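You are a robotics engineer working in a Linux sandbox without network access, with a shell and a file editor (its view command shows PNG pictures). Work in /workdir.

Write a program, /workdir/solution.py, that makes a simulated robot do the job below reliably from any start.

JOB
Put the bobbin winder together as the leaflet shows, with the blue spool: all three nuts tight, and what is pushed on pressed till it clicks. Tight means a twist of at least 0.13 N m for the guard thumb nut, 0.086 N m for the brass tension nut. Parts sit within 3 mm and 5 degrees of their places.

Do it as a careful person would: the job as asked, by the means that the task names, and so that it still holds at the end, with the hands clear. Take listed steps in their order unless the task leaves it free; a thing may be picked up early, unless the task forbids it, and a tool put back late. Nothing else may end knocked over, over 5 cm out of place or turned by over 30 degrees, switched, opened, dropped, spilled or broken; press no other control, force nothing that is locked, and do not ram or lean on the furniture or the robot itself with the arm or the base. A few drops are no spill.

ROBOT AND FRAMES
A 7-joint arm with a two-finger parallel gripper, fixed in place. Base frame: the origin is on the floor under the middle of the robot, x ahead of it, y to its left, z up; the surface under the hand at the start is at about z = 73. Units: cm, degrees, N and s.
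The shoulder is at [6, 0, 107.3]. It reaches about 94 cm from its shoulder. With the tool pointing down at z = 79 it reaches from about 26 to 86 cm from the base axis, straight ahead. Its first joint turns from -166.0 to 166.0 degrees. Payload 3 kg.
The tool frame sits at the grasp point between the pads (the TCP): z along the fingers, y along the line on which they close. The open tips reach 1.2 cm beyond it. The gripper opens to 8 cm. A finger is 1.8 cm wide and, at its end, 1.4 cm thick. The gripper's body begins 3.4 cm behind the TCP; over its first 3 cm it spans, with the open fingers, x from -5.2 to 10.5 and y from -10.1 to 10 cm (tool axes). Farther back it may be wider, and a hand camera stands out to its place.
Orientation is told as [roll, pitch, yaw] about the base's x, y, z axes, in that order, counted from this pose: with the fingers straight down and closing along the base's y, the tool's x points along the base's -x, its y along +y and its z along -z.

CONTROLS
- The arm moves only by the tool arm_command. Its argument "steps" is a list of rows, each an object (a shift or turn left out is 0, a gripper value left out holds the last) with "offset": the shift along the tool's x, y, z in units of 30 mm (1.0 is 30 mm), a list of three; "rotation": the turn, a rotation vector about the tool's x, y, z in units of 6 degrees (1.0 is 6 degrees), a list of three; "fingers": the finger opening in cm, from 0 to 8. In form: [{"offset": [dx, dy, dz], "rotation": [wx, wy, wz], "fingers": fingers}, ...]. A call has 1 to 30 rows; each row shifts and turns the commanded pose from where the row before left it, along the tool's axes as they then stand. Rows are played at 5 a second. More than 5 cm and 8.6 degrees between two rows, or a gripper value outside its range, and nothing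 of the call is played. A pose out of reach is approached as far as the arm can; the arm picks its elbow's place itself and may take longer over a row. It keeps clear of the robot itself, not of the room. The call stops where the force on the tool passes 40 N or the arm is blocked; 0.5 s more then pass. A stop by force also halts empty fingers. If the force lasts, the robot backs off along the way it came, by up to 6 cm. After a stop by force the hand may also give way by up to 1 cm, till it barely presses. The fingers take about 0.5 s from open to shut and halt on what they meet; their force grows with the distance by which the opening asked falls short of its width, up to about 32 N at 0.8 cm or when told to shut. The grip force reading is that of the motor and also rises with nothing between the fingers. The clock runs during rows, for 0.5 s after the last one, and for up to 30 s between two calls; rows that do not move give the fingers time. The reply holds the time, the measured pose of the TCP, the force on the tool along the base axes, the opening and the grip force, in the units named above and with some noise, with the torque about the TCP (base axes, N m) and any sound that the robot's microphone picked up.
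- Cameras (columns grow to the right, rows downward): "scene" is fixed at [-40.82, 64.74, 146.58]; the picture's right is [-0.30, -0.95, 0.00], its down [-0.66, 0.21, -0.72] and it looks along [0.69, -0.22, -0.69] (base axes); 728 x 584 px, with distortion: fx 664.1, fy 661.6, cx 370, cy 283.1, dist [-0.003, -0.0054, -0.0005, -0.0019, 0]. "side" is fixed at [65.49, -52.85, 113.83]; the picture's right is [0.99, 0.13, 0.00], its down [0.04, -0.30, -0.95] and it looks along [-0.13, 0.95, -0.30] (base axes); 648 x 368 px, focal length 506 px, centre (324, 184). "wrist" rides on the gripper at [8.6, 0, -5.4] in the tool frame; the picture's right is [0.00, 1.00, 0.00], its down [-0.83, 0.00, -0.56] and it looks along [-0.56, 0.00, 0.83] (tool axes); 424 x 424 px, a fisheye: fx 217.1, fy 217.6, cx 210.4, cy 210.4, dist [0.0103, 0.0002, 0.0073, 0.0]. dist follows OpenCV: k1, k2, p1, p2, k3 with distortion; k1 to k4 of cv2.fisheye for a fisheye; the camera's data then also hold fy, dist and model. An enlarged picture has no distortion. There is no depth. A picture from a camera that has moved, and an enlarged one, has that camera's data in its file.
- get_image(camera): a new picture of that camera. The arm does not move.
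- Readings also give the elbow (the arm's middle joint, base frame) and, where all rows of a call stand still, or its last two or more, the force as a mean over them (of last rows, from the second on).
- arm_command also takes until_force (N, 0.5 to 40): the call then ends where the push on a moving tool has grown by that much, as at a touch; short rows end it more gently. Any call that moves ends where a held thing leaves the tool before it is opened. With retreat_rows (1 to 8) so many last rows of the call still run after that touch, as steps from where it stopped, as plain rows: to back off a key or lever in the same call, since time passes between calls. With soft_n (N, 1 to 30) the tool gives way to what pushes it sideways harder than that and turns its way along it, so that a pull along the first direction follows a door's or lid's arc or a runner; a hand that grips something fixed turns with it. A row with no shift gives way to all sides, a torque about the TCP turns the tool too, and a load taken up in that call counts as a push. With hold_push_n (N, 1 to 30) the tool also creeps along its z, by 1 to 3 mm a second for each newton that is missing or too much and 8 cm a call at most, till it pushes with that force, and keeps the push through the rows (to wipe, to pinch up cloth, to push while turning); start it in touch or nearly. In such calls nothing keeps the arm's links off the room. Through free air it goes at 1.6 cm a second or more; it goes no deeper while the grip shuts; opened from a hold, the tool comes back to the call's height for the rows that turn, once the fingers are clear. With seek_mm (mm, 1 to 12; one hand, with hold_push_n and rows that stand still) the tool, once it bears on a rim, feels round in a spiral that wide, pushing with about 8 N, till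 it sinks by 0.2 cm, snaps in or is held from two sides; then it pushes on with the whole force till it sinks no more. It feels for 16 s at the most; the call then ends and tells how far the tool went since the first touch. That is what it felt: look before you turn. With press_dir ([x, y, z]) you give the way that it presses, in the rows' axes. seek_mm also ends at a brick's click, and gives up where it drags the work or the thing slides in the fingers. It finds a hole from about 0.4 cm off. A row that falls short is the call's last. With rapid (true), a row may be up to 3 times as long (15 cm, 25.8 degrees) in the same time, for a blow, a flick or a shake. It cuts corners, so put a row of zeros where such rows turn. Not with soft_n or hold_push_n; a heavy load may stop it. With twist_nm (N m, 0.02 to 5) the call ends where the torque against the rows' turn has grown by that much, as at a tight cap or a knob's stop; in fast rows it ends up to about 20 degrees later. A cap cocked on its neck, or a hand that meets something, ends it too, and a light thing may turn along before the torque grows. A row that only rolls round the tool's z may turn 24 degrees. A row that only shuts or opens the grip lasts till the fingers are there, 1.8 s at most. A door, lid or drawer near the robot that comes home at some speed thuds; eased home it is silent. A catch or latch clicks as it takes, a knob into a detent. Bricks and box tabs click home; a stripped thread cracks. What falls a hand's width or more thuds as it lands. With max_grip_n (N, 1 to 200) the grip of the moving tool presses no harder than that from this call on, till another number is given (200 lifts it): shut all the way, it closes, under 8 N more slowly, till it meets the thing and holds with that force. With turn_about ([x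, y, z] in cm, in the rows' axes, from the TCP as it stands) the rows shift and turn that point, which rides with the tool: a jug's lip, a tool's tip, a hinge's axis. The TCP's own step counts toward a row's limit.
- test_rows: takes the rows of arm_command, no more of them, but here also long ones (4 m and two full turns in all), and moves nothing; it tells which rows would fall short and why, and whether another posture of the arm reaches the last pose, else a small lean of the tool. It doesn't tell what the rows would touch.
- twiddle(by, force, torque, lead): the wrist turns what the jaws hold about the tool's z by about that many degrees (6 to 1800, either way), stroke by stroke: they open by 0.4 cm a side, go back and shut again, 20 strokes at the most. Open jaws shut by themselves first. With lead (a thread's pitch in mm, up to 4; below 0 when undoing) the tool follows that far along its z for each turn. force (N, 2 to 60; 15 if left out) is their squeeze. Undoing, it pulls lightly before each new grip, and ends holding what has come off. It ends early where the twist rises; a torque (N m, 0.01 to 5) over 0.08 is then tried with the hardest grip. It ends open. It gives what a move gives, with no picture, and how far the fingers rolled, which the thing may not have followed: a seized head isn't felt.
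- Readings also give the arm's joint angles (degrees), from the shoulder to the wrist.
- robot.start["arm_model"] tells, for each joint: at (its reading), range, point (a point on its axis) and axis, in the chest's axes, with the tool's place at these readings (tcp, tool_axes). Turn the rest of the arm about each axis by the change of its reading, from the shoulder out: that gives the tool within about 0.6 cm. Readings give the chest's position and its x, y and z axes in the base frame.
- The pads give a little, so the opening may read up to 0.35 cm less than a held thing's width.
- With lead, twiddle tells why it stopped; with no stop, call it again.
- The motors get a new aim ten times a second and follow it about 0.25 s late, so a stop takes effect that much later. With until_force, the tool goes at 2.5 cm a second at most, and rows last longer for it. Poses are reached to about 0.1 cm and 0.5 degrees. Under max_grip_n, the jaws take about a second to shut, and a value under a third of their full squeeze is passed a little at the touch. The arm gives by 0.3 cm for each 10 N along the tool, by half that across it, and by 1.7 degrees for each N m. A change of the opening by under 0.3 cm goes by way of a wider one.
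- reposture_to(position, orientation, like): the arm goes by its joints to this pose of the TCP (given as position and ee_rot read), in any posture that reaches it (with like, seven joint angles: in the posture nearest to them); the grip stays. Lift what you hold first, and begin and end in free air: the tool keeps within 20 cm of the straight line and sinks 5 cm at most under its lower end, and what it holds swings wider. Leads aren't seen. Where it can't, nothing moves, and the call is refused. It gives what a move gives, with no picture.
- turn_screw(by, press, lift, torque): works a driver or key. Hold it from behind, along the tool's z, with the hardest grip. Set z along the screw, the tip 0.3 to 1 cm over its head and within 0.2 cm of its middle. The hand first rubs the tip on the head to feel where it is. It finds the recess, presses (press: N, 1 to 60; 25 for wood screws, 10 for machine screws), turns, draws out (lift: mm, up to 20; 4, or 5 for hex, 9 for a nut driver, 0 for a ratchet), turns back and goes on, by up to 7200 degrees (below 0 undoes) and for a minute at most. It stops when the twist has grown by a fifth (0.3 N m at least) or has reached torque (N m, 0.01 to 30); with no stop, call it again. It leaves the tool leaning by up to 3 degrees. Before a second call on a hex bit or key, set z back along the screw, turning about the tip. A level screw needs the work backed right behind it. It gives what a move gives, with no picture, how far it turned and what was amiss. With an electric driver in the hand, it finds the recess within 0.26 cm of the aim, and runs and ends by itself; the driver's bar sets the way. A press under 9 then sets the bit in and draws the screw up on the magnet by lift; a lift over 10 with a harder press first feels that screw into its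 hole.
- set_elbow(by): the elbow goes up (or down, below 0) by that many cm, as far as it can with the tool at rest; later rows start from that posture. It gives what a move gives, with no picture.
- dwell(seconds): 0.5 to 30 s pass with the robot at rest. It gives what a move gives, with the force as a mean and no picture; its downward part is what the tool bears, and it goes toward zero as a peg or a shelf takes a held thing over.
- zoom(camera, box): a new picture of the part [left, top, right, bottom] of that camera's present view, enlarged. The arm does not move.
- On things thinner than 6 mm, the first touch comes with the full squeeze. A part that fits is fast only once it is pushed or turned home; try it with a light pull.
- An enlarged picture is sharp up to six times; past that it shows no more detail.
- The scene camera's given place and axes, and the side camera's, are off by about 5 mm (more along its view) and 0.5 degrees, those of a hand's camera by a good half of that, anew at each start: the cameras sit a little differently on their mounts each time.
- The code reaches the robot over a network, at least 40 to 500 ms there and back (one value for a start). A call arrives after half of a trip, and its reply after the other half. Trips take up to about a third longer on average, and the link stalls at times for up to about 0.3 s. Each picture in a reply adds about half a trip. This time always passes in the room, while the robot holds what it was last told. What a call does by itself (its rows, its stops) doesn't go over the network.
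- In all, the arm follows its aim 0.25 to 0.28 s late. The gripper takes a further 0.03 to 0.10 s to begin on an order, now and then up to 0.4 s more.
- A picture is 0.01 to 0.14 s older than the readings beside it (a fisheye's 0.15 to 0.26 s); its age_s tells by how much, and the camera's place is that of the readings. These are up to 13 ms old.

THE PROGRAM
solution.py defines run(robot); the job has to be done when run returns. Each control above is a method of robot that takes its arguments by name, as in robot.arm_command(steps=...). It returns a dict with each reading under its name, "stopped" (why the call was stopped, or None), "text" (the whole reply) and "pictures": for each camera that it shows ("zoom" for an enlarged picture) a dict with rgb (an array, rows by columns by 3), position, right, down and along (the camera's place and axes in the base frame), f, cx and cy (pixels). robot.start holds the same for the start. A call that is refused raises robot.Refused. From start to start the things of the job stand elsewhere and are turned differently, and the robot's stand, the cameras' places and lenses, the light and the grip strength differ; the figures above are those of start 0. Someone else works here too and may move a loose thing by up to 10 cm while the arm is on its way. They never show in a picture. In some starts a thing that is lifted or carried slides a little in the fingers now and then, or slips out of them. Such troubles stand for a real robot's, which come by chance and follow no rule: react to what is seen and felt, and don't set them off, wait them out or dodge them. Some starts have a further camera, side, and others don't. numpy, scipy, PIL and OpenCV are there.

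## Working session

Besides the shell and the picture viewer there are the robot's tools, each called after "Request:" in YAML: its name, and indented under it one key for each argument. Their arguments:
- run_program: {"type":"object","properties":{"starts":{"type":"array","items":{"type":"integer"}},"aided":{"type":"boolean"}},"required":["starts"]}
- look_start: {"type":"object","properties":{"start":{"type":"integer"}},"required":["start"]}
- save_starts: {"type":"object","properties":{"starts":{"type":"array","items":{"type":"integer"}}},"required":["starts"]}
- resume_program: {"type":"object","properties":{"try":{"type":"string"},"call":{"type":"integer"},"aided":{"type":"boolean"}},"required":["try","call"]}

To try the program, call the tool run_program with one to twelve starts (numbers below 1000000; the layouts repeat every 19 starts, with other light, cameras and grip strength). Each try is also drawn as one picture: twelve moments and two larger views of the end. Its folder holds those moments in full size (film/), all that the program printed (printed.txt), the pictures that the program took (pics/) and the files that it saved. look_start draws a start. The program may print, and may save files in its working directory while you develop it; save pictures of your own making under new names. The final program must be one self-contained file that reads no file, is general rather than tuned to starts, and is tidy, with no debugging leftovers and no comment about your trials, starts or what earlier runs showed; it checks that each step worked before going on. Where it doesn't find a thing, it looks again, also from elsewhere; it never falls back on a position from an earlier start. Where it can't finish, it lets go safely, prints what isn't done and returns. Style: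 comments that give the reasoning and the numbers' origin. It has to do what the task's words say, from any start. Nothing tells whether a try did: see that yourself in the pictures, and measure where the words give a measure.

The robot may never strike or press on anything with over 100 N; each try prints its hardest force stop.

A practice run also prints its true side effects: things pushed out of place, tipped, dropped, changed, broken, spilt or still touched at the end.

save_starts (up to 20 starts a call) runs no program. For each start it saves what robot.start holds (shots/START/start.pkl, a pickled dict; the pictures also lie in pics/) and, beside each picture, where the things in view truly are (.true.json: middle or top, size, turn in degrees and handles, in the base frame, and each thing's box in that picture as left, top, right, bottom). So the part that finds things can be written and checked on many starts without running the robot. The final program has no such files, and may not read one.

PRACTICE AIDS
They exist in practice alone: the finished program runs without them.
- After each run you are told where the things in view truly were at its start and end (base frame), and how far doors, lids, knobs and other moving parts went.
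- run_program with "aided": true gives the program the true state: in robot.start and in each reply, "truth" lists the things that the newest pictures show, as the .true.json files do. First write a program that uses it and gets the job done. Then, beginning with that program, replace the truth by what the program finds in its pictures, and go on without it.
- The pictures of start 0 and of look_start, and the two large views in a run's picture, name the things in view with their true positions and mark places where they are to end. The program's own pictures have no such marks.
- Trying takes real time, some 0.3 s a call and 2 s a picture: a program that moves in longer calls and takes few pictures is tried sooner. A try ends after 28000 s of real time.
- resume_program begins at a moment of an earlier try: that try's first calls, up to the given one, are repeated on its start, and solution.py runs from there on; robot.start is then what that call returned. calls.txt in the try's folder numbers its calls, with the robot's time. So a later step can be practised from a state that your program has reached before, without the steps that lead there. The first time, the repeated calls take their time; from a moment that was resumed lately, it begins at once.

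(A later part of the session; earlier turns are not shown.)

View /tmp/l.png

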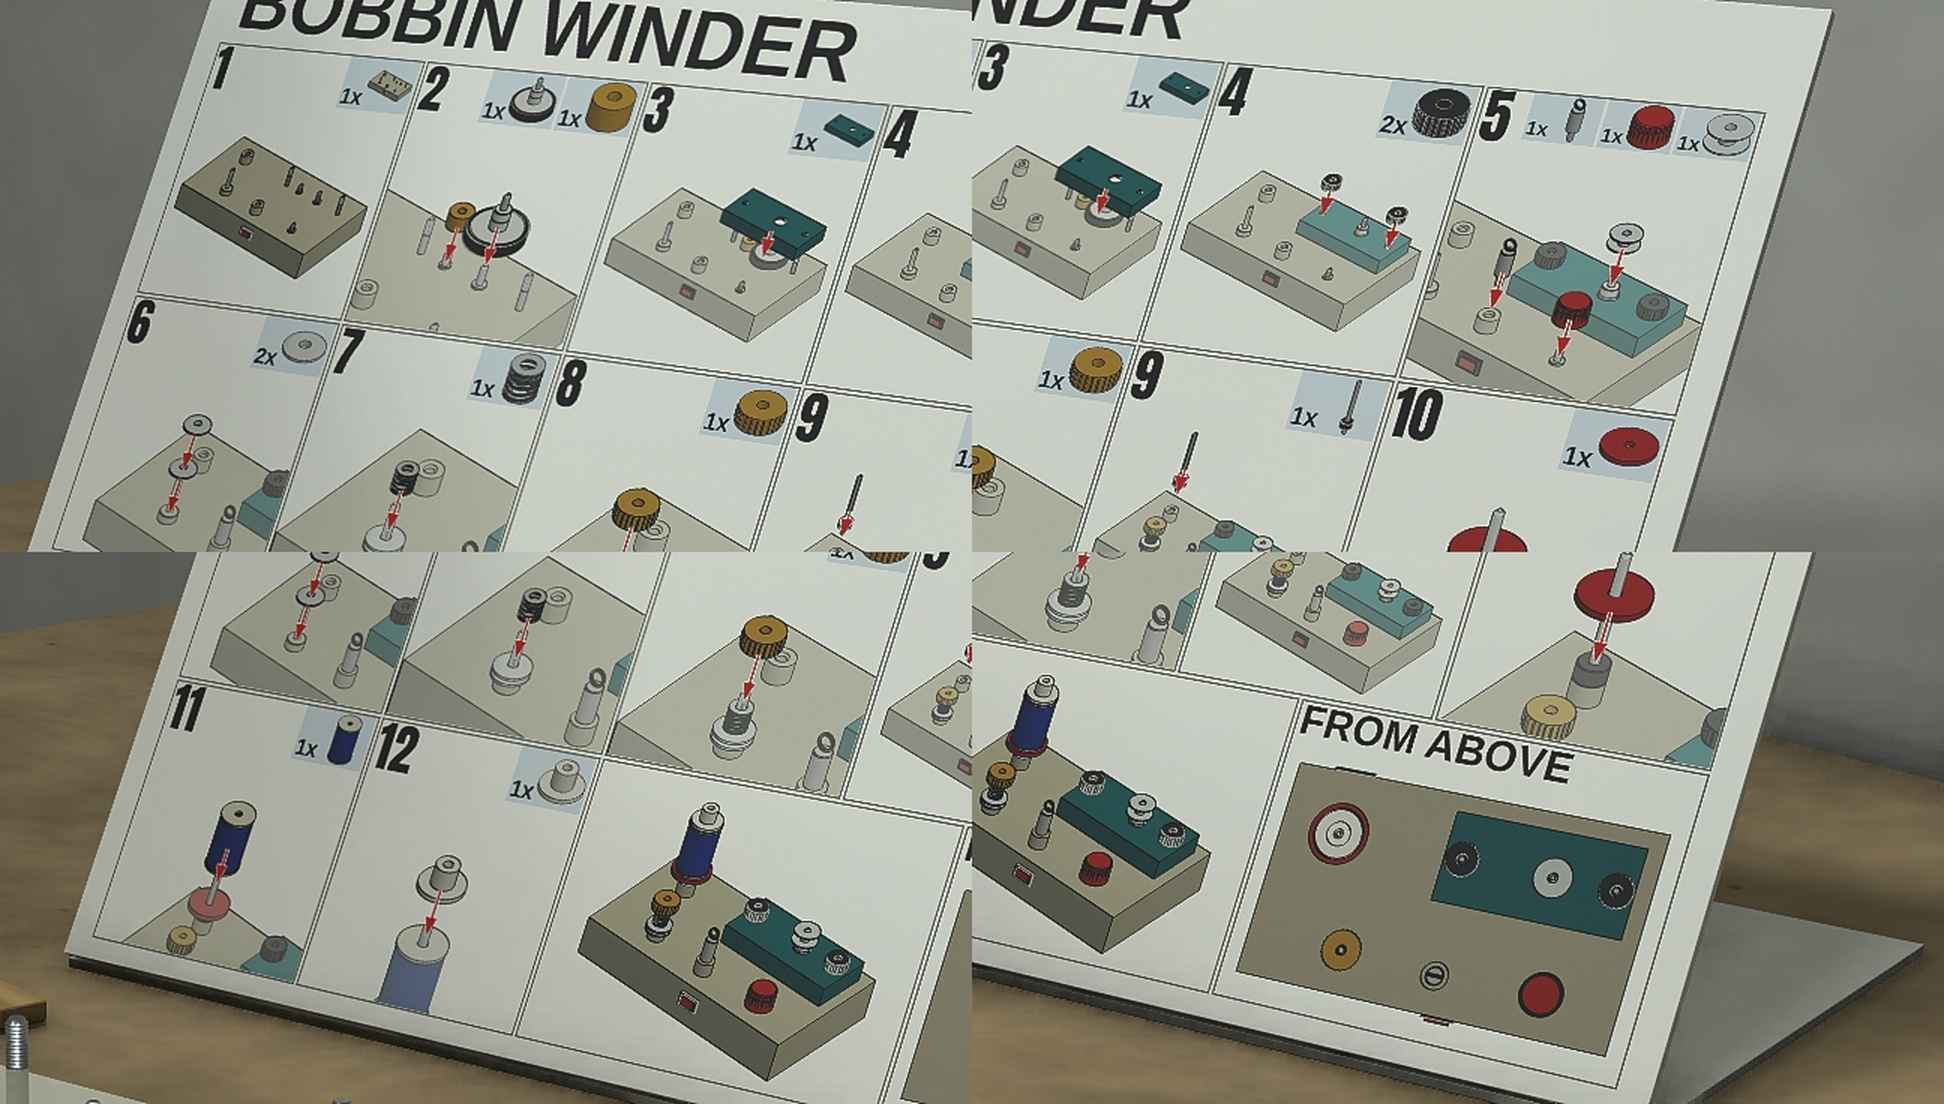

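View /workdir/runs/002_start0/body_scene.png

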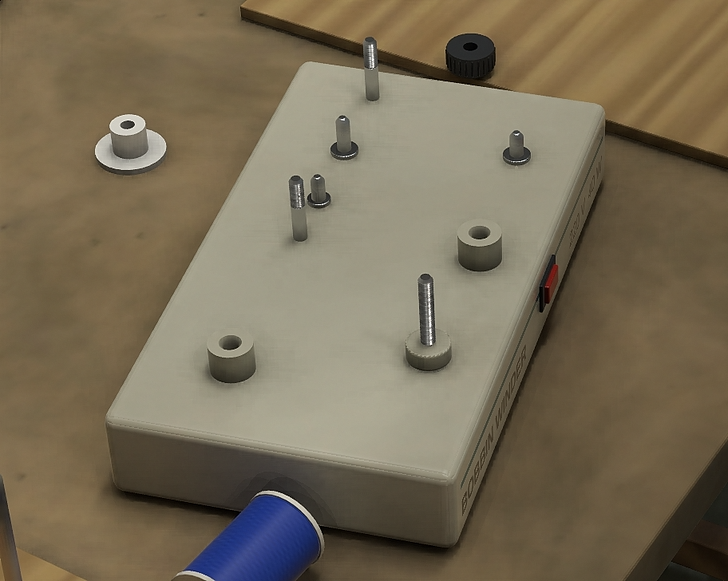

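View /workdir/runs/002_start0/body_side.png

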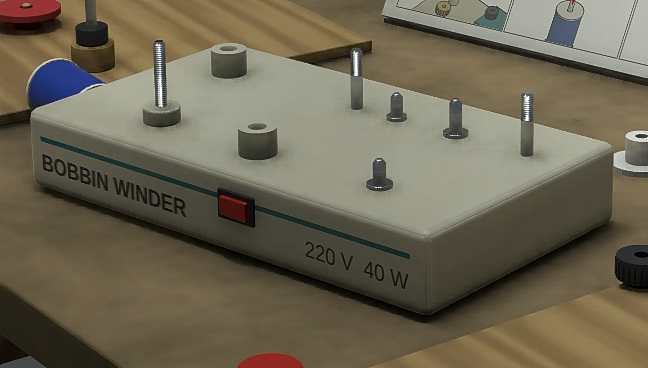

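View /workdir/runs/002_start0/film.png

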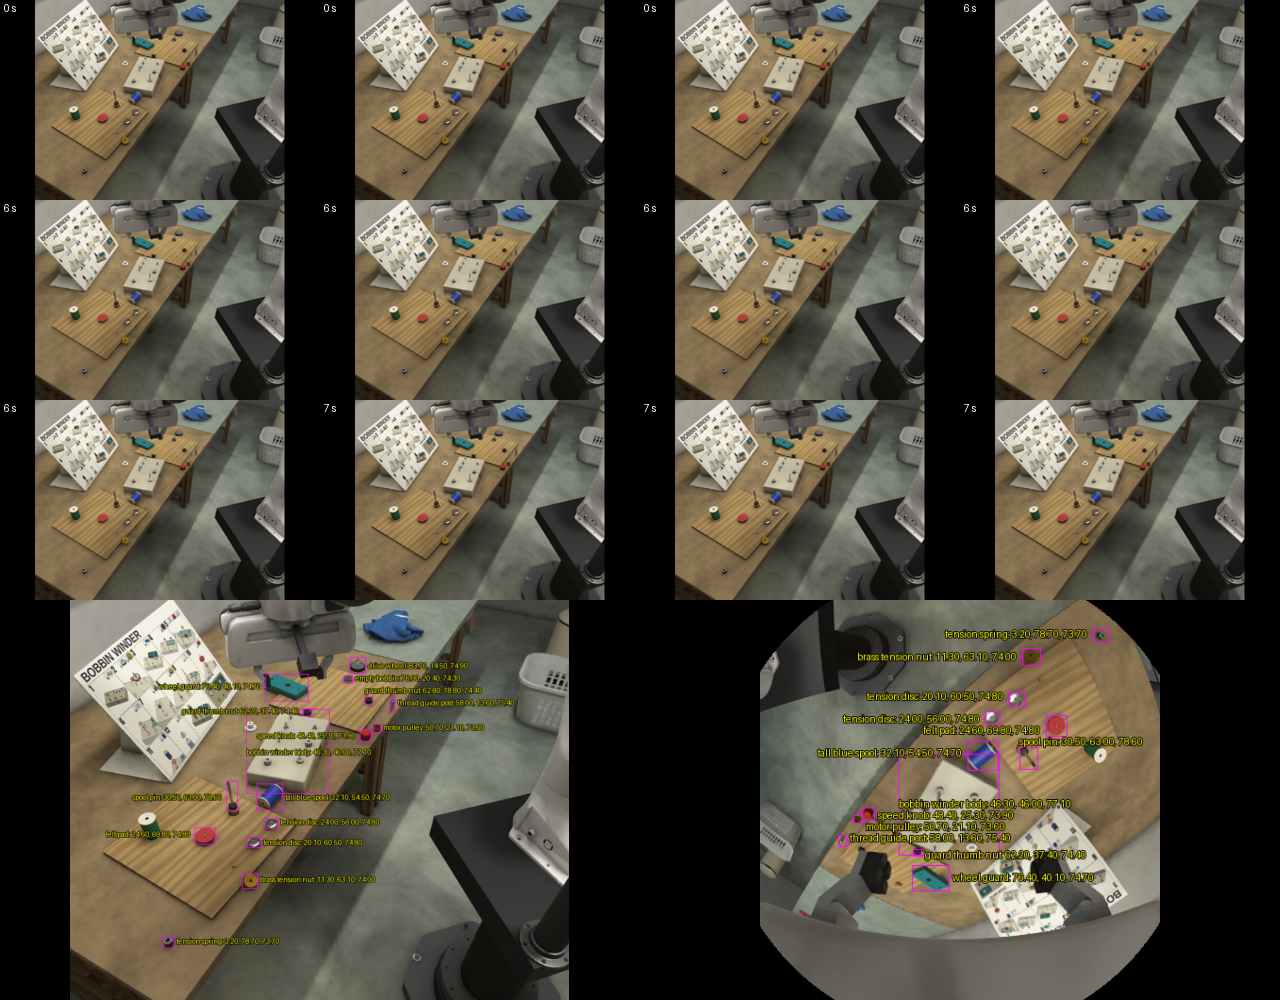

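```bash
cd /workdir; cat > /tmp/t.py <<'E'
import json,glob,pickle,numpy as np
for s in range(19):
    T={}
    for f in glob.glob(f'shots/{s}/pics/*.true.json'):
        for t in json.load(open(f))['things']:
            T[(t['name'],tuple(t['centre']))]=t
    d=pickle.load(open(f'shots/{s}/start.pkl','rb'))
    print('START',s,d['position'],d['ee_rot'],d['chest position'],list(d['pictures']), [ (np.round(p['position']).tolist(),p['rgb'].shape[:2],p['f']) for p in d['pictures'].values()])
    for k,t in sorted(T.items()):
        print('   %-20s'%t['name'],t['centre'],'r=%.0f'%np.hypot(t['centre'][0]-6,t['centre'][1]),t['yaw'],'TILT %d'%t['tilt'] if t['tilt'] else '',t['foot_top_z'], t['size'] if s==0 or t['name'] in('spool cap',) else '', [x for x in t if x not in('name','centre','size','yaw','tilt','foot_top_z','box')] or '')
E
python3 /tmp/t.py
```

```text
START 0 [24.6, 49.5, 108.48] [0.0, 0.0, 0.0] [0.01, -0.01, 107.3] ['scene', 'wrist', 'side'] [([-41.0, 65.0, 147.0], (584, 728), 664.1), ([16.0, 50.0, 114.0], (424, 424), 217.1), ([65.0, -53.0, 114.0], (368, 648), 505.5)]
   bobbin winder body   [46.3, 46.0, 77.1] r=61 -31.0  [73.0, 81.2] [25.0, 14.0, 8.2] 
   brass tension nut    [11.3, 63.1, 74.0] r=63 -176.0 TILT 33 [72.5, 75.5] [2.6, 2.6, 1.3] 
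   drive wheel          [83.7, 14.5, 74.9] r=79 -79.0  [73.0, 76.9] [5.0, 5.0, 3.9] 
   empty bobbin         [76.0, 20.4, 74.3] r=73 70.0  [73.8, 74.9] [2.5, 2.5, 1.1] 
   felt pad             [24.6, 69.8, 74.8] r=72 -49.0  [74.6, 75.0] [4.0, 4.0, 0.4] 
   guard thumb nut      [62.2, 37.4, 74.4] r=68 -87.0  [73.8, 75.1] [2.2, 2.2, 1.3] 
   guard thumb nut      [62.8, 18.8, 74.4] r=60 -62.0  [73.8, 75.1] [2.2, 2.2, 1.3] 
   motor pulley         [50.7, 21.1, 73.6] r=49 162.0  [73.0, 74.2] [2.0, 2.0, 1.2] 
   speed knob           [48.4, 25.3, 73.9] r=49 -116.0  [73.0, 74.8] [2.8, 2.8, 1.8] 
   spool pin            [30.5, 63.0, 78.6] r=68 -49.0  [74.0, 83.2] [1.8, 1.8, 9.2] 
   tall blue spool      [32.1, 54.5, 74.7] r=60 -138.0 TILT 90 [72.4, 77.0] [3.4, 3.4, 5.2] 
   tension disc         [20.1, 60.5, 74.8] r=62 -49.0  [74.6, 75.0] [2.6, 2.6, 0.4] 
   tension disc         [24.0, 56.0, 74.8] r=59 -49.0  [74.6, 75.0] [2.6, 2.6, 0.4] 
   tension spring       [3.2, 78.7, 73.7] r=79 -179.0  [73.0, 74.4] [1.5, 1.5, 1.4] 
   thread guide post    [58.0, 13.6, 75.4] r=54 7.0  [73.0, 77.7] [1.2, 1.2, 4.7] 
   wheel guard          [76.4, 40.1, 74.7] r=81 -144.0  [73.8, 75.7] [12.6, 5.8, 1.9] 
START 1 [-4.85, 41.71, 108.93] [0.0, 0.0, 0.0] [-0.0, -0.0, 107.32] ['scene', 'wrist', 'side'] [([43.0, -24.0, 165.0], (584, 728), 641.3), ([-14.0, 42.0, 114.0], (424, 424), 217.1), ([-39.0, 105.0, 119.0], (368, 648), 478.6)]
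   bobbin winder body   [31.5, 45.8, 77.1] r=52 54.0  [73.0, 81.2]  
   brass tension nut    [21.7, 54.6, 73.6] r=57 -104.0  [73.0, 74.3]  
   drive wheel          [56.1, 33.7, 75.7] r=60 -57.0  [73.8, 77.7]  
   empty bobbin         [48.7, 5.1, 74.0] r=43 95.0 TILT 27 [72.7, 75.3]  
   felt pad             [3.7, 69.2, 74.8] r=69 -46.0  [74.6, 75.0]  
   guard thumb nut      [61.9, 29.0, 74.4] r=63 166.0  [73.8, 75.1]  
   guard thumb nut      [63.0, 45.5, 73.6] r=73 -62.0  [73.0, 74.3]  
   motor pulley         [34.6, 24.3, 74.4] r=38 128.0  [73.8, 75.0]  
   speed knob           [44.9, 39.2, 73.9] r=55 -64.0  [73.0, 74.8]  
   spool pin            [10.0, 62.7, 78.6] r=63 -46.0  [74.0, 83.2]  
   tall blue spool      [19.2, 59.3, 74.6] r=61 47.0 TILT 90 [72.6, 76.7]  
   tension disc         [-0.3, 59.7, 74.8] r=60 -46.0  [74.6, 75.0]  
   tension disc         [3.9, 55.4, 74.8] r=55 -46.0  [74.6, 75.0]  
   tension spring       [14.6, 46.7, 73.7] r=47 -113.0  [73.0, 74.4]  
   thread guide post    [32.4, 26.7, 75.4] r=38 134.0  [73.0, 77.7]  
   wheel guard          [71.8, 28.7, 74.5] r=72 42.0 TILT 5 [73.0, 76.0]  
START 2 [18.94, 45.02, 106.95] [0.0, 0.0, 0.0] [0.0, 0.0, 107.31] ['scene', 'wrist', 'side'] [([-55.0, 37.0, 148.0], (584, 728), 752.9), ([10.0, 45.0, 112.0], (424, 424), 217.1), ([33.0, -55.0, 133.0], (368, 648), 505.5)]
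   bobbin winder body   [37.0, 32.8, 77.1] r=45 -130.0  [73.0, 81.2]  
   brass tension nut    [30.3, 62.2, 74.4] r=67 70.0  [73.8, 75.1]  
   drive wheel          [68.7, 30.2, 75.4] r=70 -53.0 TILT 11 [72.9, 77.8]  
   empty bobbin         [59.8, 39.6, 73.5] r=67 76.0  [73.0, 74.1]  
   felt pad             [14.0, 60.0, 74.8] r=61 -45.0  [74.6, 75.0]  
   guard thumb nut      [43.6, 55.1, 73.6] r=67 -69.0  [73.0, 74.3]  
   guard thumb nut      [79.7, 28.4, 73.6] r=79 173.0  [73.0, 74.3]  
   motor pulley         [56.9, 1.4, 74.4] r=51 173.0  [73.8, 75.0]  
   speed knob           [52.3, 6.2, 74.7] r=47 143.0  [73.8, 75.6]  
   spool pin            [20.4, 53.6, 78.6] r=56 -45.0  [74.0, 83.2]  
   tall blue spool      [9.4, 81.8, 75.6] r=82 129.0  [73.0, 78.2]  
   tension disc         [10.1, 50.4, 74.8] r=51 -45.0  [74.6, 75.0]  
   tension disc         [14.4, 46.2, 74.8] r=47 -45.0  [74.6, 75.0]  
   tension spring       [25.0, 40.6, 73.7] r=45 123.0  [73.0, 74.4]  
   thread guide post    [69.7, 21.4, 74.4] r=67 -30.0 TILT 90 [73.7, 75.1]  
   wheel guard          [57.0, 25.0, 74.7] r=57 13.0  [73.8, 75.7]  
START 3 [44.21, 13.53, 105.56] [0.0, 0.0, 0.0] [0.01, 0.01, 107.29] ['scene', 'wrist', 'side'] [([-36.0, 90.0, 156.0], (584, 728), 626.3), ([36.0, 14.0, 111.0], (424, 424), 217.1), ([45.0, -49.0, 131.0], (368, 648), 505.5)]
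   bobbin winder body   [31.7, 49.7, 77.1] r=56 -134.0  [73.0, 81.2]  
   brass tension nut    [7.0, 65.8, 74.4] r=66 -122.0  [73.8, 75.1]  
   drive wheel          [63.5, 13.4, 75.7] r=59 -104.0  [73.8, 77.7]  
   empty bobbin         [37.5, 31.5, 73.5] r=45 164.0  [73.0, 74.1]  
   felt pad             [17.5, 70.6, 74.8] r=72 -45.0  [74.6, 75.0]  
   guard thumb nut      [54.6, 28.0, 74.4] r=56 -69.0  [73.8, 75.1]  
   guard thumb nut      [54.9, 43.7, 73.6] r=66 138.0  [73.0, 74.3]  
   motor pulley         [51.6, 47.7, 73.6] r=66 -1.0  [73.0, 74.2]  
   speed knob           [51.3, 13.8, 73.9] r=47 -77.0  [73.0, 74.8]  
   spool pin            [23.9, 64.2, 78.6] r=67 -45.0  [74.0, 83.2]  
   tall blue spool      [4.0, 84.1, 75.6] r=84 -53.0  [73.0, 78.2]  
   tension disc         [13.6, 61.0, 74.8] r=61 -45.0  [74.6, 75.0]  
   tension disc         [17.9, 56.8, 74.8] r=58 -45.0  [74.6, 75.0]  
   tension spring       [35.4, 71.4, 74.5] r=77 -76.0  [73.8, 75.2]  
   thread guide post    [45.0, 33.8, 75.4] r=52 -146.0  [73.0, 77.7]  
   wheel guard          [78.7, 35.3, 74.5] r=81 -118.0 TILT 5 [73.0, 76.1]  
START 4 [41.44, 25.21, 103.76] [0.0, 0.0, 0.0] [-0.01, 0.01, 107.31] ['scene', 'wrist', 'side'] [([-47.0, 85.0, 171.0], (584, 728), 808.0), ([33.0, 25.0, 109.0], (424, 424), 217.1), ([39.0, -48.0, 128.0], (368, 648), 505.5)]
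   bobbin winder body   [48.7, 40.1, 77.1] r=59 -54.0  [73.0, 81.2]  
   brass tension nut    [40.9, 55.4, 73.6] r=65 18.0  [73.0, 74.3]  
   drive wheel          [92.1, 23.7, 75.7] r=89 24.0  [73.8, 77.7]  
   empty bobbin         [85.2, 31.9, 74.0] r=85 131.0 TILT 25 [72.9, 75.1]  
   felt pad             [27.6, 68.4, 74.8] r=72 -36.0  [74.6, 75.0]  
   guard thumb nut      [63.3, 57.7, 73.6] r=81 -127.0  [73.0, 74.3]  
   guard thumb nut      [77.8, 19.8, 74.4] r=74 -72.0  [73.8, 75.1]  
   motor pulley         [68.3, 19.3, 74.4] r=65 26.0  [73.8, 75.0]  
   speed knob           [79.1, 12.9, 74.7] r=74 59.0  [73.8, 75.6]  
   spool pin            [34.9, 63.1, 78.6] r=69 -36.0  [74.0, 83.2]  
   tall blue spool      [11.9, 65.1, 76.4] r=65 -103.0  [73.8, 79.0]  
   tension disc         [25.2, 58.4, 74.8] r=61 -36.0  [74.6, 75.0]  
   tension disc         [30.1, 54.9, 74.8] r=60 -36.0  [74.6, 75.0]  
   tension spring       [49.9, 63.8, 73.7] r=77 52.0  [73.0, 74.4]  
   thread guide post    [76.0, 15.9, 74.4] r=72 -87.0 TILT 90 [73.8, 75.0]  
   wheel guard          [73.3, 37.5, 74.7] r=77 -25.0  [73.8, 75.7]  
START 5 [35.38, 35.67, 108.46] [0.0, 0.0, 0.0] [-0.01, -0.01, 107.3] ['scene', 'wrist', 'side'] [([42.0, -38.0, 161.0], (584, 728), 622.1), ([27.0, 36.0, 114.0], (424, 424), 217.1), ([-16.0, 83.0, 121.0], (368, 648), 505.5)]
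   bobbin winder body   [53.6, 30.2, 77.1] r=56 -89.0  [73.0, 81.2]  
   brass tension nut    [59.5, 62.5, 74.4] r=82 135.0  [73.8, 75.1]  
   drive wheel          [41.5, 19.5, 74.9] r=41 22.0  [73.0, 76.9]  
   empty bobbin         [39.2, 34.6, 73.5] r=48 -35.0  [73.0, 74.1]  
   felt pad             [51.1, 63.1, 74.8] r=78 -94.0  [74.6, 75.0]  
   guard thumb nut      [57.8, -1.9, 74.4] r=52 -58.0  [73.8, 75.1]  
   guard thumb nut      [62.5, -14.9, 73.6] r=58 -175.0  [73.0, 74.3]  
   motor pulley         [51.9, -11.5, 74.4] r=47 -176.0  [73.8, 75.0]  
   speed knob           [74.2, -8.0, 73.9] r=69 -131.0  [73.0, 74.8]  
   spool pin            [50.4, 54.1, 78.6] r=70 -94.0  [74.0, 83.2]  
   tall blue spool      [65.9, 55.6, 76.4] r=82 -141.0  [73.8, 79.0]  
   tension disc         [40.9, 53.8, 74.8] r=64 -94.0  [74.6, 75.0]  
   tension disc         [41.3, 59.8, 74.8] r=69 -94.0  [74.6, 75.0]  
   tension spring       [66.3, 62.5, 74.5] r=87 -16.0  [73.8, 75.2]  
   thread guide post    [62.8, -4.2, 74.4] r=57 -117.0 TILT 90 [73.8, 75.0]  
   wheel guard          [61.7, 9.1, 74.7] r=56 22.0  [73.8, 75.7]  
START 6 [33.07, 44.78, 103.61] [0.0, 0.0, 0.0] [0.0, -0.0, 107.3] ['scene', 'wrist', 'side'] [([60.0, -66.0, 173.0], (584, 728), 808.0), ([24.0, 45.0, 109.0], (424, 424), 217.1), ([-24.0, 64.0, 128.0], (368, 648), 444.9)]
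   bobbin winder body   [52.5, 44.1, 77.1] r=64 -48.0  [73.0, 81.2]  
   brass tension nut    [18.3, 47.3, 73.6] r=49 -157.0  [73.0, 74.3]  
   drive wheel          [47.7, 28.2, 74.9] r=50 -170.0  [73.0, 76.9]  
   empty bobbin         [60.5, 17.9, 74.3] r=57 -125.0  [73.8, 74.9]  
   felt pad             [28.1, 60.0, 74.8] r=64 -45.0  [74.6, 75.0]  
   guard thumb nut      [59.1, 13.1, 74.4] r=55 178.0  [73.8, 75.1]  
   guard thumb nut      [67.3, 44.6, 73.6] r=76 24.0  [73.0, 74.3]  
   motor pulley         [58.8, 25.1, 73.6] r=58 75.0  [73.0, 74.2]  
   speed knob           [87.3, 9.5, 74.7] r=82 -141.0  [73.8, 75.6]  
   spool pin            [34.5, 53.6, 78.6] r=61 -45.0  [74.0, 83.2]  
   tall blue spool      [33.1, 48.6, 76.4] r=56 55.0  [73.8, 79.0]  
   tension disc         [24.3, 50.4, 74.8] r=54 -45.0  [74.6, 75.0]  
   tension disc         [28.5, 46.2, 74.8] r=51 -45.0  [74.6, 75.0]  
   tension spring       [35.4, 62.2, 74.5] r=69 49.0  [73.8, 75.2]  
   thread guide post    [75.2, 9.2, 74.4] r=70 -176.0 TILT 90 [73.7, 75.1]  
   wheel guard          [83.7, 30.0, 74.5] r=83 73.0 TILT 5 [73.0, 76.0]  
START 7 [30.84, 46.31, 100.05] [0.0, 0.0, 0.0] [0.01, 0.0, 107.29] ['scene', 'wrist', 'side'] [([81.0, -38.0, 142.0], (584, 728), 640.2), ([22.0, 46.0, 106.0], (424, 424), 217.1), ([-62.0, 24.0, 124.0], (368, 648), 505.5)]
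   bobbin winder body   [38.2, 39.5, 77.1] r=51 32.0  [73.0, 81.2]  
   brass tension nut    [17.5, 69.7, 74.4] r=71 40.0  [73.8, 75.1]  
   drive wheel          [68.6, 29.3, 75.7] r=69 -156.0  [73.8, 77.7]  
   empty bobbin         [61.4, 33.2, 74.3] r=65 -29.0  [73.8, 74.9]  
   felt pad             [14.3, 66.1, 74.8] r=67 -45.0  [74.6, 75.0]  
   guard thumb nut      [56.4, 30.0, 74.4] r=59 131.0  [73.8, 75.1]  
   guard thumb nut      [63.4, -1.3, 73.6] r=57 74.0  [73.0, 74.3]  
   motor pulley         [58.9, 20.6, 74.4] r=57 159.0  [73.8, 75.0]  
   speed knob           [75.1, 23.9, 74.7] r=73 -112.0  [73.8, 75.6]  
   spool pin            [20.7, 59.8, 78.6] r=62 -45.0  [74.0, 83.2]  
   tall blue spool      [35.8, 72.5, 74.7] r=78 138.0 TILT 90 [72.6, 76.8]  
   tension disc         [10.4, 56.6, 74.8] r=57 -45.0  [74.6, 75.0]  
   tension disc         [14.7, 52.3, 74.8] r=53 -45.0  [74.6, 75.0]  
   tension spring       [37.1, 81.2, 73.7] r=87 1.0  [73.0, 74.4]  
   thread guide post    [55.8, 37.1, 74.4] r=62 -89.0 TILT 90 [73.8, 75.0]  
   wheel guard          [78.3, 9.9, 73.9] r=73 43.0  [73.0, 74.9]  
START 8 [-2.97, 40.38, 108.05] [0.0, 0.0, 0.0] [0.02, -0.0, 107.29] ['scene', 'wrist', 'side'] [([-23.0, 66.0, 175.0], (584, 728), 553.8), ([-12.0, 40.0, 114.0], (424, 424), 217.1), ([-63.0, 60.0, 119.0], (368, 648), 505.5)]
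   bobbin winder body   [43.0, 42.2, 77.1] r=56 -136.0  [73.0, 81.2]  
   brass tension nut    [-2.4, 68.8, 74.4] r=69 -9.0  [73.8, 75.1]  
   drive wheel          [47.8, 24.6, 75.7] r=49 62.0  [73.8, 77.7]  
   empty bobbin         [73.3, 43.0, 73.5] r=80 81.0  [73.0, 74.1]  
   felt pad             [14.1, 67.3, 74.8] r=68 -45.0  [74.6, 75.0]  
   guard thumb nut      [24.0, 43.9, 73.6] r=47 -100.0  [73.0, 74.3]  
   guard thumb nut      [33.9, 56.2, 73.6] r=63 -117.0  [73.0, 74.3]  
   motor pulley         [21.2, 46.9, 73.6] r=49 45.0  [73.0, 74.2]  
   speed knob           [69.2, 16.4, 74.7] r=65 65.0  [73.8, 75.6]  
   spool pin            [20.5, 61.0, 78.6] r=63 -45.0  [74.0, 83.2]  
   tall blue spool      [33.1, 67.8, 76.4] r=73 20.0  [73.8, 79.0]  
   tension disc         [10.3, 57.7, 74.8] r=58 -45.0  [74.6, 75.0]  
   tension disc         [14.6, 53.5, 74.8] r=54 -45.0  [74.6, 75.0]  
   tension spring       [22.9, 36.7, 73.7] r=40 -53.0  [73.0, 74.4]  
   thread guide post    [55.0, 31.3, 74.4] r=58 -174.0 TILT 90 [73.8, 75.0]  
   wheel guard          [84.0, 25.7, 73.9] r=82 64.0  [73.0, 74.9]  
START 9 [45.87, 2.97, 98.57] [0.0, 0.0, 0.0] [0.01, 0.0, 107.29] ['scene', 'wrist', 'side'] [([-35.0, 63.0, 146.0], (584, 728), 636.7), ([37.0, 3.0, 104.0], (424, 424), 217.1), ([32.0, -86.0, 130.0], (368, 648), 505.5)]
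   bobbin winder body   [49.7, 44.2, 77.1] r=62 49.0  [73.0, 81.2]  
   brass tension nut    [11.1, 78.5, 73.6] r=79 -44.0  [73.0, 74.3]  
   drive wheel          [85.1, 16.8, 75.7] r=81 -161.0  [73.8, 77.7]  
   empty bobbin         [51.5, 29.0, 73.5] r=54 -69.0  [73.0, 74.1]  
   felt pad             [28.1, 67.0, 74.8] r=71 -45.0  [74.6, 75.0]  
   guard thumb nut      [66.4, 19.7, 74.4] r=64 168.0  [73.8, 75.1]  
   guard thumb nut      [70.0, 28.6, 74.4] r=70 97.0  [73.8, 75.1]  
   motor pulley         [72.7, 38.2, 74.4] r=77 -108.0  [73.8, 75.0]  
   speed knob           [63.3, 37.9, 73.9] r=69 4.0  [73.0, 74.8]  
   spool pin            [34.5, 60.7, 78.6] r=67 -45.0  [74.0, 83.2]  
   tall blue spool      [25.7, 74.7, 76.4] r=77 -112.0  [73.8, 79.0]  
   tension disc         [24.3, 57.5, 74.8] r=60 -45.0  [74.6, 75.0]  
   tension disc         [28.5, 53.2, 74.8] r=58 -45.0  [74.6, 75.0]  
   tension spring       [20.2, 67.0, 74.5] r=68 95.0  [73.8, 75.2]  
   thread guide post    [86.4, 29.0, 74.4] r=85 -44.0 TILT 90 [73.7, 75.1]  
   wheel guard          [75.7, 7.6, 74.7] r=70 -99.0  [73.8, 75.7]  
START 10 [7.22, 39.34, 105.22] [0.1, 0.1, 0.0] [-0.01, 0.02, 107.3] ['scene', 'wrist', 'side'] [([42.0, -55.0, 148.0], (584, 728), 640.5), ([-1.0, 39.0, 111.0], (424, 424), 217.1), ([-64.0, 45.0, 135.0], (368, 648), 505.5)]
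   bobbin winder body   [44.2, 35.2, 77.1] r=52 -139.0  [73.0, 81.2]  
   brass tension nut    [30.8, 63.2, 74.4] r=68 -38.0  [73.8, 75.1]  
   drive wheel          [59.2, 15.0, 75.7] r=55 -102.0  [73.8, 77.7]  
   empty bobbin         [48.9, 24.3, 74.3] r=49 114.0  [73.8, 74.9]  
   felt pad             [19.0, 61.7, 74.8] r=63 -42.0  [74.6, 75.0]  
   guard thumb nut      [29.0, 44.6, 73.6] r=50 95.0  [73.0, 74.3]  
   guard thumb nut      [71.6, 29.6, 74.4] r=72 32.0  [73.8, 75.1]  
   motor pulley         [71.5, 12.7, 74.4] r=67 96.0  [73.8, 75.0]  
   speed knob           [78.8, 2.9, 73.9] r=73 156.0  [73.0, 74.8]  
   spool pin            [25.6, 55.6, 78.6] r=59 -42.0  [74.0, 83.2]  
   tall blue spool      [2.9, 81.1, 75.6] r=81 -20.0  [73.0, 78.2]  
   tension disc         [15.5, 51.9, 74.8] r=53 -42.0  [74.6, 75.0]  
   tension disc         [19.9, 47.9, 74.8] r=50 -42.0  [74.6, 75.0]  
   tension spring       [30.4, 40.0, 73.7] r=47 -138.0  [73.0, 74.4]  
   thread guide post    [66.3, 6.3, 74.4] r=61 -11.0 TILT 90 [73.7, 75.1]  
   wheel guard          [83.8, 17.0, 74.4] r=80 -97.0 TILT 6 [73.0, 75.9]  
START 11 [37.07, 11.86, 106.86] [0.0, 0.0, 0.0] [-0.02, -0.0, 107.3] ['scene', 'wrist', 'side'] [([4.0, 52.0, 170.0], (584, 728), 618.2), ([28.0, 12.0, 112.0], (424, 424), 217.1), ([69.0, -57.0, 130.0], (368, 648), 452.2)]
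   bobbin winder body   [60.1, 44.0, 77.1] r=70 121.0  [73.0, 81.2]  
   brass tension nut    [23.0, 63.9, 74.4] r=66 120.0  [73.8, 75.1]  
   drive wheel          [59.7, 18.1, 74.9] r=57 13.0  [73.0, 76.9]  
   empty bobbin         [93.8, -0.6, 73.5] r=88 91.0  [73.0, 74.1]  
   felt pad             [35.2, 60.0, 74.8] r=67 -45.0  [74.6, 75.0]  
   guard thumb nut      [53.0, 24.8, 73.6] r=53 53.0  [73.0, 74.3]  
   guard thumb nut      [74.7, 34.6, 73.6] r=77 108.0  [73.0, 74.3]  
   motor pulley         [44.7, 31.7, 73.6] r=50 93.0  [73.0, 74.2]  
   speed knob           [74.2, 15.4, 74.7] r=70 103.0  [73.8, 75.6]  
   spool pin            [41.6, 53.6, 78.6] r=64 -45.0  [74.0, 83.2]  
   tall blue spool      [41.0, 36.0, 75.6] r=50 23.0  [73.0, 78.2]  
   tension disc         [31.3, 50.4, 74.8] r=56 -45.0  [74.6, 75.0]  
   tension disc         [35.6, 46.2, 74.8] r=55 -45.0  [74.6, 75.0]  
   tension spring       [24.5, 48.9, 73.7] r=52 -46.0  [73.0, 74.4]  
   thread guide post    [90.5, 13.2, 74.4] r=86 30.0 TILT 90 [73.8, 75.0]  
   wheel guard          [89.2, 26.0, 74.7] r=87 81.0  [73.8, 75.7]  
START 12 [40.14, 12.57, 108.2] [0.0, 0.0, 0.0] [-0.01, -0.01, 107.27] ['scene', 'wrist', 'side'] [([-40.0, 33.0, 165.0], (584, 728), 647.3), ([31.0, 13.0, 114.0], (424, 424), 217.1), ([-67.0, 49.0, 111.0], (368, 648), 505.5)]
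   bobbin winder body   [38.1, 40.2, 77.1] r=51 158.0  [73.0, 81.2]  
   brass tension nut    [0.6, 62.6, 74.4] r=63 5.0  [73.8, 75.1]  
   drive wheel          [71.0, 3.3, 74.9] r=65 -47.0  [73.0, 76.9]  
   empty bobbin         [66.5, 10.5, 74.3] r=61 -99.0  [73.8, 74.9]  
   felt pad             [14.0, 60.0, 74.8] r=61 -45.0  [74.6, 75.0]  
   guard thumb nut      [53.3, 24.5, 74.4] r=53 99.0  [73.8, 75.1]  
   guard thumb nut      [83.0, 12.6, 73.6] r=78 -87.0  [73.0, 74.3]  
   motor pulley         [66.9, -1.4, 73.6] r=61 -14.0  [73.0, 74.2]  
   speed knob           [70.4, 21.6, 74.7] r=68 18.0  [73.8, 75.6]  
   spool pin            [20.4, 53.6, 78.6] r=56 -45.0  [74.0, 83.2]  
   tall blue spool      [-7.3, 64.2, 75.6] r=66 -163.0  [73.0, 78.2]  
   tension disc         [10.1, 50.4, 74.8] r=51 -45.0  [74.6, 75.0]  
   tension disc         [14.4, 46.2, 74.8] r=47 -45.0  [74.6, 75.0]  
   tension spring       [0.3, 54.9, 74.5] r=55 -50.0  [73.8, 75.2]  
   thread guide post    [65.2, 17.1, 74.4] r=62 -179.0 TILT 90 [73.8, 75.0]  
   wheel guard          [46.3, 11.1, 74.7] r=42 -14.0  [73.8, 75.7]  
START 13 [32.45, 43.61, 104.18] [0.0, 0.0, 0.0] [0.01, 0.01, 107.32] ['scene', 'wrist', 'side'] [([50.0, -49.0, 187.0], (584, 728), 808.0), ([24.0, 44.0, 110.0], (424, 424), 217.1), ([37.0, -55.0, 108.0], (368, 648), 505.5)]
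   bobbin winder body   [39.2, 50.1, 77.1] r=60 -34.0  [73.0, 81.2]  
   brass tension nut    [-2.4, 74.6, 73.6] r=75 2.0  [73.0, 74.3]  
   drive wheel          [64.4, 15.4, 75.7] r=60 -72.0  [73.8, 77.7]  
   empty bobbin         [29.8, 34.1, 73.5] r=42 -61.0  [73.0, 74.1]  
   felt pad             [14.0, 67.0, 74.8] r=67 -45.0  [74.6, 75.0]  
   guard thumb nut      [22.3, 46.2, 73.6] r=49 -88.0  [73.0, 74.3]  
   guard thumb nut      [78.5, 33.7, 73.6] r=80 27.0  [73.0, 74.3]  
   motor pulley         [58.8, 23.3, 74.4] r=58 -121.0  [73.8, 75.0]  
   speed knob           [57.1, 9.8, 74.7] r=52 121.0  [73.8, 75.6]  
   spool pin            [20.4, 60.7, 78.6] r=62 -45.0  [74.0, 83.2]  
   tall blue spool      [1.6, 70.3, 76.4] r=70 15.0  [73.8, 79.0]  
   tension disc         [10.1, 57.5, 74.8] r=58 -45.0  [74.6, 75.0]  
   tension disc         [14.4, 53.2, 74.8] r=54 -45.0  [74.6, 75.0]  
   tension spring       [35.0, 76.3, 73.7] r=82 85.0  [73.0, 74.4]  
   thread guide post    [54.0, 15.5, 74.4] r=50 -109.0 TILT 90 [73.8, 75.0]  
   wheel guard          [52.3, 29.7, 74.7] r=55 -146.0  [73.8, 75.7]  
START 14 [38.77, 13.48, 99.72] [0.0, 0.0, 0.0] [0.01, 0.01, 107.29] ['scene', 'wrist', 'side'] [([85.0, -52.0, 152.0], (584, 728), 645.0), ([30.0, 14.0, 105.0], (424, 424), 217.1), ([-54.0, 43.0, 118.0], (368, 648), 492.9)]
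   bobbin winder body   [58.4, 36.0, 77.1] r=64 -41.0  [73.0, 81.2]  
   brass tension nut    [47.1, 52.4, 74.4] r=67 -164.0  [73.8, 75.1]  
   drive wheel          [67.9, 5.1, 75.7] r=62 -29.0  [73.8, 77.7]  
   empty bobbin         [72.8, 20.0, 74.3] r=70 120.0  [73.8, 74.9]  
   felt pad             [30.4, 49.4, 74.8] r=55 -44.0  [74.6, 75.0]  
   guard thumb nut      [43.3, 22.2, 73.6] r=43 -102.0  [73.0, 74.3]  
   guard thumb nut      [89.4, 14.6, 74.0] r=85 -70.0 TILT 41 [72.5, 75.5]  
   motor pulley         [83.0, 31.8, 73.6] r=83 166.0  [73.0, 74.2]  
   speed knob           [80.4, -12.5, 73.9] r=75 31.0  [73.0, 74.8]  
   spool pin            [36.9, 43.1, 78.6] r=53 -44.0  [74.0, 83.2]  
   tall blue spool      [26.0, 58.4, 76.4] r=62 74.0  [73.8, 79.0]  
   tension disc         [26.7, 39.8, 74.8] r=45 -44.0  [74.6, 75.0]  
   tension disc         [31.0, 35.6, 74.8] r=44 -44.0  [74.6, 75.0]  
   tension spring       [39.7, 48.9, 74.5] r=59 51.0  [73.8, 75.2]  
   thread guide post    [85.6, -1.1, 75.4] r=80 -52.0  [73.0, 77.7]  
   wheel guard          [53.5, 13.5, 74.4] r=49 79.0 TILT 8 [73.0, 75.7]  
START 15 [15.78, 48.56, 107.0] [0.0, 0.0, 0.0] [0.0, 0.01, 107.27] ['scene', 'wrist', 'side'] [([90.0, -36.0, 186.0], (584, 728), 808.0), ([7.0, 49.0, 112.0], (424, 424), 217.1), ([-57.0, 34.0, 106.0], (368, 648), 505.5)]
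   bobbin winder body   [44.5, 57.0, 77.1] r=69 -52.0  [73.0, 81.2]  
   brass tension nut    [26.7, 82.7, 74.4] r=85 -171.0  [73.8, 75.1]  
   drive wheel          [73.6, 10.7, 74.9] r=68 131.0  [73.0, 76.9]  
   empty bobbin         [64.7, 44.2, 74.0] r=73 -86.0 TILT 27 [72.8, 75.3]  
   felt pad             [17.0, 71.2, 74.8] r=72 -49.0  [74.6, 75.0]  
   guard thumb nut      [38.6, 43.7, 73.6] r=55 142.0  [73.0, 74.3]  
   guard thumb nut      [59.7, 24.2, 74.4] r=59 -150.0  [73.8, 75.1]  
   motor pulley         [37.3, 31.9, 73.6] r=45 8.0  [73.0, 74.2]  
   speed knob           [66.7, 12.8, 74.4] r=62 -78.0 TILT 25 [72.8, 76.0]  
   spool pin            [22.9, 64.4, 78.6] r=67 -49.0  [74.0, 83.2]  
   tall blue spool      [0.4, 70.7, 76.4] r=71 103.0  [73.8, 79.0]  
   tension disc         [12.4, 62.0, 74.8] r=62 -49.0  [74.6, 75.0]  
   tension disc         [16.3, 57.5, 74.8] r=58 -49.0  [74.6, 75.0]  
   tension spring       [31.0, 51.4, 73.7] r=57 -138.0  [73.0, 74.4]  
   thread guide post    [80.3, 28.3, 75.4] r=80 -134.0  [73.0, 77.7]  
   wheel guard          [73.6, 36.1, 74.7] r=77 31.0 TILT 6 [73.0, 76.4]  
START 16 [37.9, 30.98, 102.36] [0.0, 0.0, 0.0] [0.02, 0.0, 107.3] ['scene', 'wrist', 'side'] [([-45.0, 68.0, 144.0], (584, 728), 657.0), ([29.0, 31.0, 108.0], (424, 424), 217.1), ([-80.0, 105.0, 111.0], (368, 648), 505.5)]
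   bobbin winder body   [32.4, 46.9, 77.1] r=54 -54.0  [73.0, 81.2]  
   brass tension nut    [16.2, 43.0, 73.6] r=44 42.0  [73.0, 74.3]  
   drive wheel          [61.3, 15.2, 75.7] r=57 -165.0  [73.8, 77.7]  
   empty bobbin         [27.9, 31.9, 73.5] r=39 28.0  [73.0, 74.1]  
   felt pad             [5.2, 66.0, 74.8] r=66 -46.0  [74.6, 75.0]  
   guard thumb nut      [47.2, 3.5, 73.6] r=41 -106.0  [73.0, 74.3]  
   guard thumb nut      [77.3, 23.2, 73.6] r=75 143.0  [73.0, 74.3]  
   motor pulley         [20.2, 36.1, 73.6] r=39 142.0  [73.0, 74.2]  
   speed knob           [41.4, 20.7, 74.7] r=41 -49.0  [73.8, 75.6]  
   spool pin            [11.5, 59.6, 78.6] r=60 -46.0  [74.0, 83.2]  
   tall blue spool      [12.7, 47.0, 75.6] r=47 102.0  [73.0, 78.2]  
   tension disc         [1.2, 56.5, 74.8] r=57 -46.0  [74.6, 75.0]  
   tension disc         [5.4, 52.2, 74.8] r=52 -46.0  [74.6, 75.0]  
   tension spring       [10.6, 54.2, 74.5] r=54 149.0  [73.8, 75.2]  
   thread guide post    [47.2, 17.7, 74.4] r=45 111.0 TILT 90 [73.8, 75.0]  
   wheel guard          [56.4, 30.7, 74.7] r=59 26.0  [73.8, 75.7]  
START 17 [11.58, 37.44, 101.53] [0.0, 0.0, 0.0] [-0.0, -0.0, 107.3] ['scene', 'wrist', 'side'] [([55.0, -39.0, 149.0], (584, 728), 670.5), ([3.0, 37.0, 107.0], (424, 424), 217.1), ([-54.0, 48.0, 114.0], (368, 648), 493.8)]
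   bobbin winder body   [52.4, 56.2, 77.1] r=73 -37.0  [73.0, 81.2]  
   brass tension nut    [35.2, 51.5, 73.6] r=59 5.0  [73.0, 74.3]  
   drive wheel          [45.3, 40.3, 74.9] r=56 173.0  [73.0, 76.9]  
   empty bobbin         [64.7, 8.5, 73.5] r=59 48.0  [73.0, 74.1]  
   felt pad             [24.6, 70.6, 74.8] r=73 -45.0  [74.6, 75.0]  
   guard thumb nut      [79.1, 7.2, 73.6] r=73 -97.0  [73.0, 74.3]  
   guard thumb nut      [82.1, 32.7, 74.4] r=83 -76.0  [73.8, 75.1]  
   motor pulley         [70.1, 33.2, 74.4] r=72 -34.0  [73.8, 75.0]  
   speed knob           [47.6, 29.8, 73.9] r=51 23.0  [73.0, 74.8]  
   spool pin            [31.0, 64.2, 78.6] r=69 -45.0  [74.0, 83.2]  
   tall blue spool      [14.8, 73.5, 76.4] r=74 156.0  [73.8, 79.0]  
   tension disc         [20.7, 61.0, 74.8] r=63 -45.0  [74.6, 75.0]  
   tension disc         [25.0, 56.8, 74.8] r=60 -45.0  [74.6, 75.0]  
   tension spring       [23.3, 76.4, 74.5] r=78 -164.0  [73.8, 75.2]  
   thread guide post    [75.9, 23.1, 74.4] r=74 110.0 TILT 90 [73.8, 75.0]  
   wheel guard          [83.0, 20.1, 74.7] r=80 -148.0 TILT 10 [73.0, 76.4]  
START 18 [37.4, 8.5, 108.56] [0.0, 0.0, 0.0] [0.0, -0.0, 107.29] ['scene', 'wrist', 'side'] [([-28.0, 71.0, 146.0], (584, 728), 569.9), ([29.0, 9.0, 114.0], (424, 424), 217.1), ([59.0, -55.0, 119.0], (368, 648), 455.6)]
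   bobbin winder body   [46.2, 44.7, 77.1] r=60 -44.0  [73.0, 81.2]  
   brass tension nut    [26.8, 74.7, 74.4] r=78 135.0  [73.8, 75.1]  
   drive wheel          [65.7, 8.7, 75.7] r=60 55.0  [73.8, 77.7]  
   empty bobbin         [41.3, 22.1, 73.5] r=42 -42.0  [73.0, 74.1]  
   felt pad             [19.3, 60.7, 74.8] r=62 -44.0  [74.6, 75.0]  
   guard thumb nut      [50.1, 56.4, 73.6] r=72 92.0  [73.0, 74.3]  
   guard thumb nut      [71.7, 1.6, 73.8] r=66 -101.0 TILT 21 [72.7, 75.0]  
   motor pulley         [72.1, 12.8, 74.4] r=67 -67.0  [73.8, 75.0]  
   speed knob           [79.0, 33.9, 73.9] r=80 -94.0  [73.0, 74.8]  
   spool pin            [25.7, 54.5, 78.6] r=58 -44.0  [74.0, 83.2]  
   tall blue spool      [2.5, 59.8, 76.4] r=60 -132.0  [73.8, 79.0]  
   tension disc         [15.5, 51.1, 74.8] r=52 -44.0  [74.6, 75.0]  
   tension disc         [19.9, 47.0, 74.8] r=49 -44.0  [74.6, 75.0]  
   tension spring       [44.0, 26.5, 73.7] r=46 149.0  [73.0, 74.4]  
   thread guide post    [60.8, 12.3, 74.4] r=56 169.0 TILT 90 [73.8, 75.0]  
   wheel guard          [76.4, 22.0, 74.7] r=74 -143.0  [73.8, 75.7]  
```

```bash
cd /workdir; mkdir -p dev; cat > dev/mont.py <<'E'
import sys
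from PIL import Image, ImageDraw
def mont(files, cols, out, scale=1.0, labels=None):
    ims=[Image.open(f).convert('RGB') if isinstance(f,str) else (f if isinstance(f,Image.Image) else Image.fromarray(f)) for f in files]
    w=int(max(i.width for i in ims)*scale);h=int(max(i.height for i in ims)*scale)
    rows=(len(ims)+cols-1)//cols
    W=Image.new('RGB',(w*cols,h*rows))
    for k,m in enumerate(ims):
        if scale!=1: m=m.resize((int(m.width*scale),int(m.height*scale)),Image.LANCZOS)
        W.paste(m,((k%cols)*w,(k//cols)*h))
        t=labels[k] if labels else (files[k][-28:] if isinstance(files[k],str) else str(k))
        ImageDraw.Draw(W).text(((k%cols)*w+3,(k//cols)*h+3),t,fill=(255,255,0))
    W.save(out)
if __name__=='__main__':
    mont(sys.argv[4:],int(sys.argv[1]),sys.argv[3],float(sys.argv[2]))
E
python3 dev/mont.py 3 0.9 /tmp/a.png shots/{1,2,3,4,5,6}/pics/000_scene.png;python3 dev/mont.py 3 0.9 /tmp/b.png shots/{7,8,9,10,11,12}/pics/000_scene.png;python3 dev/mont.py 3 0.9 /tmp/c.png shots/{13,14,15,16,17,18}/pics/000_scene.png
```

```text
(no output)
```

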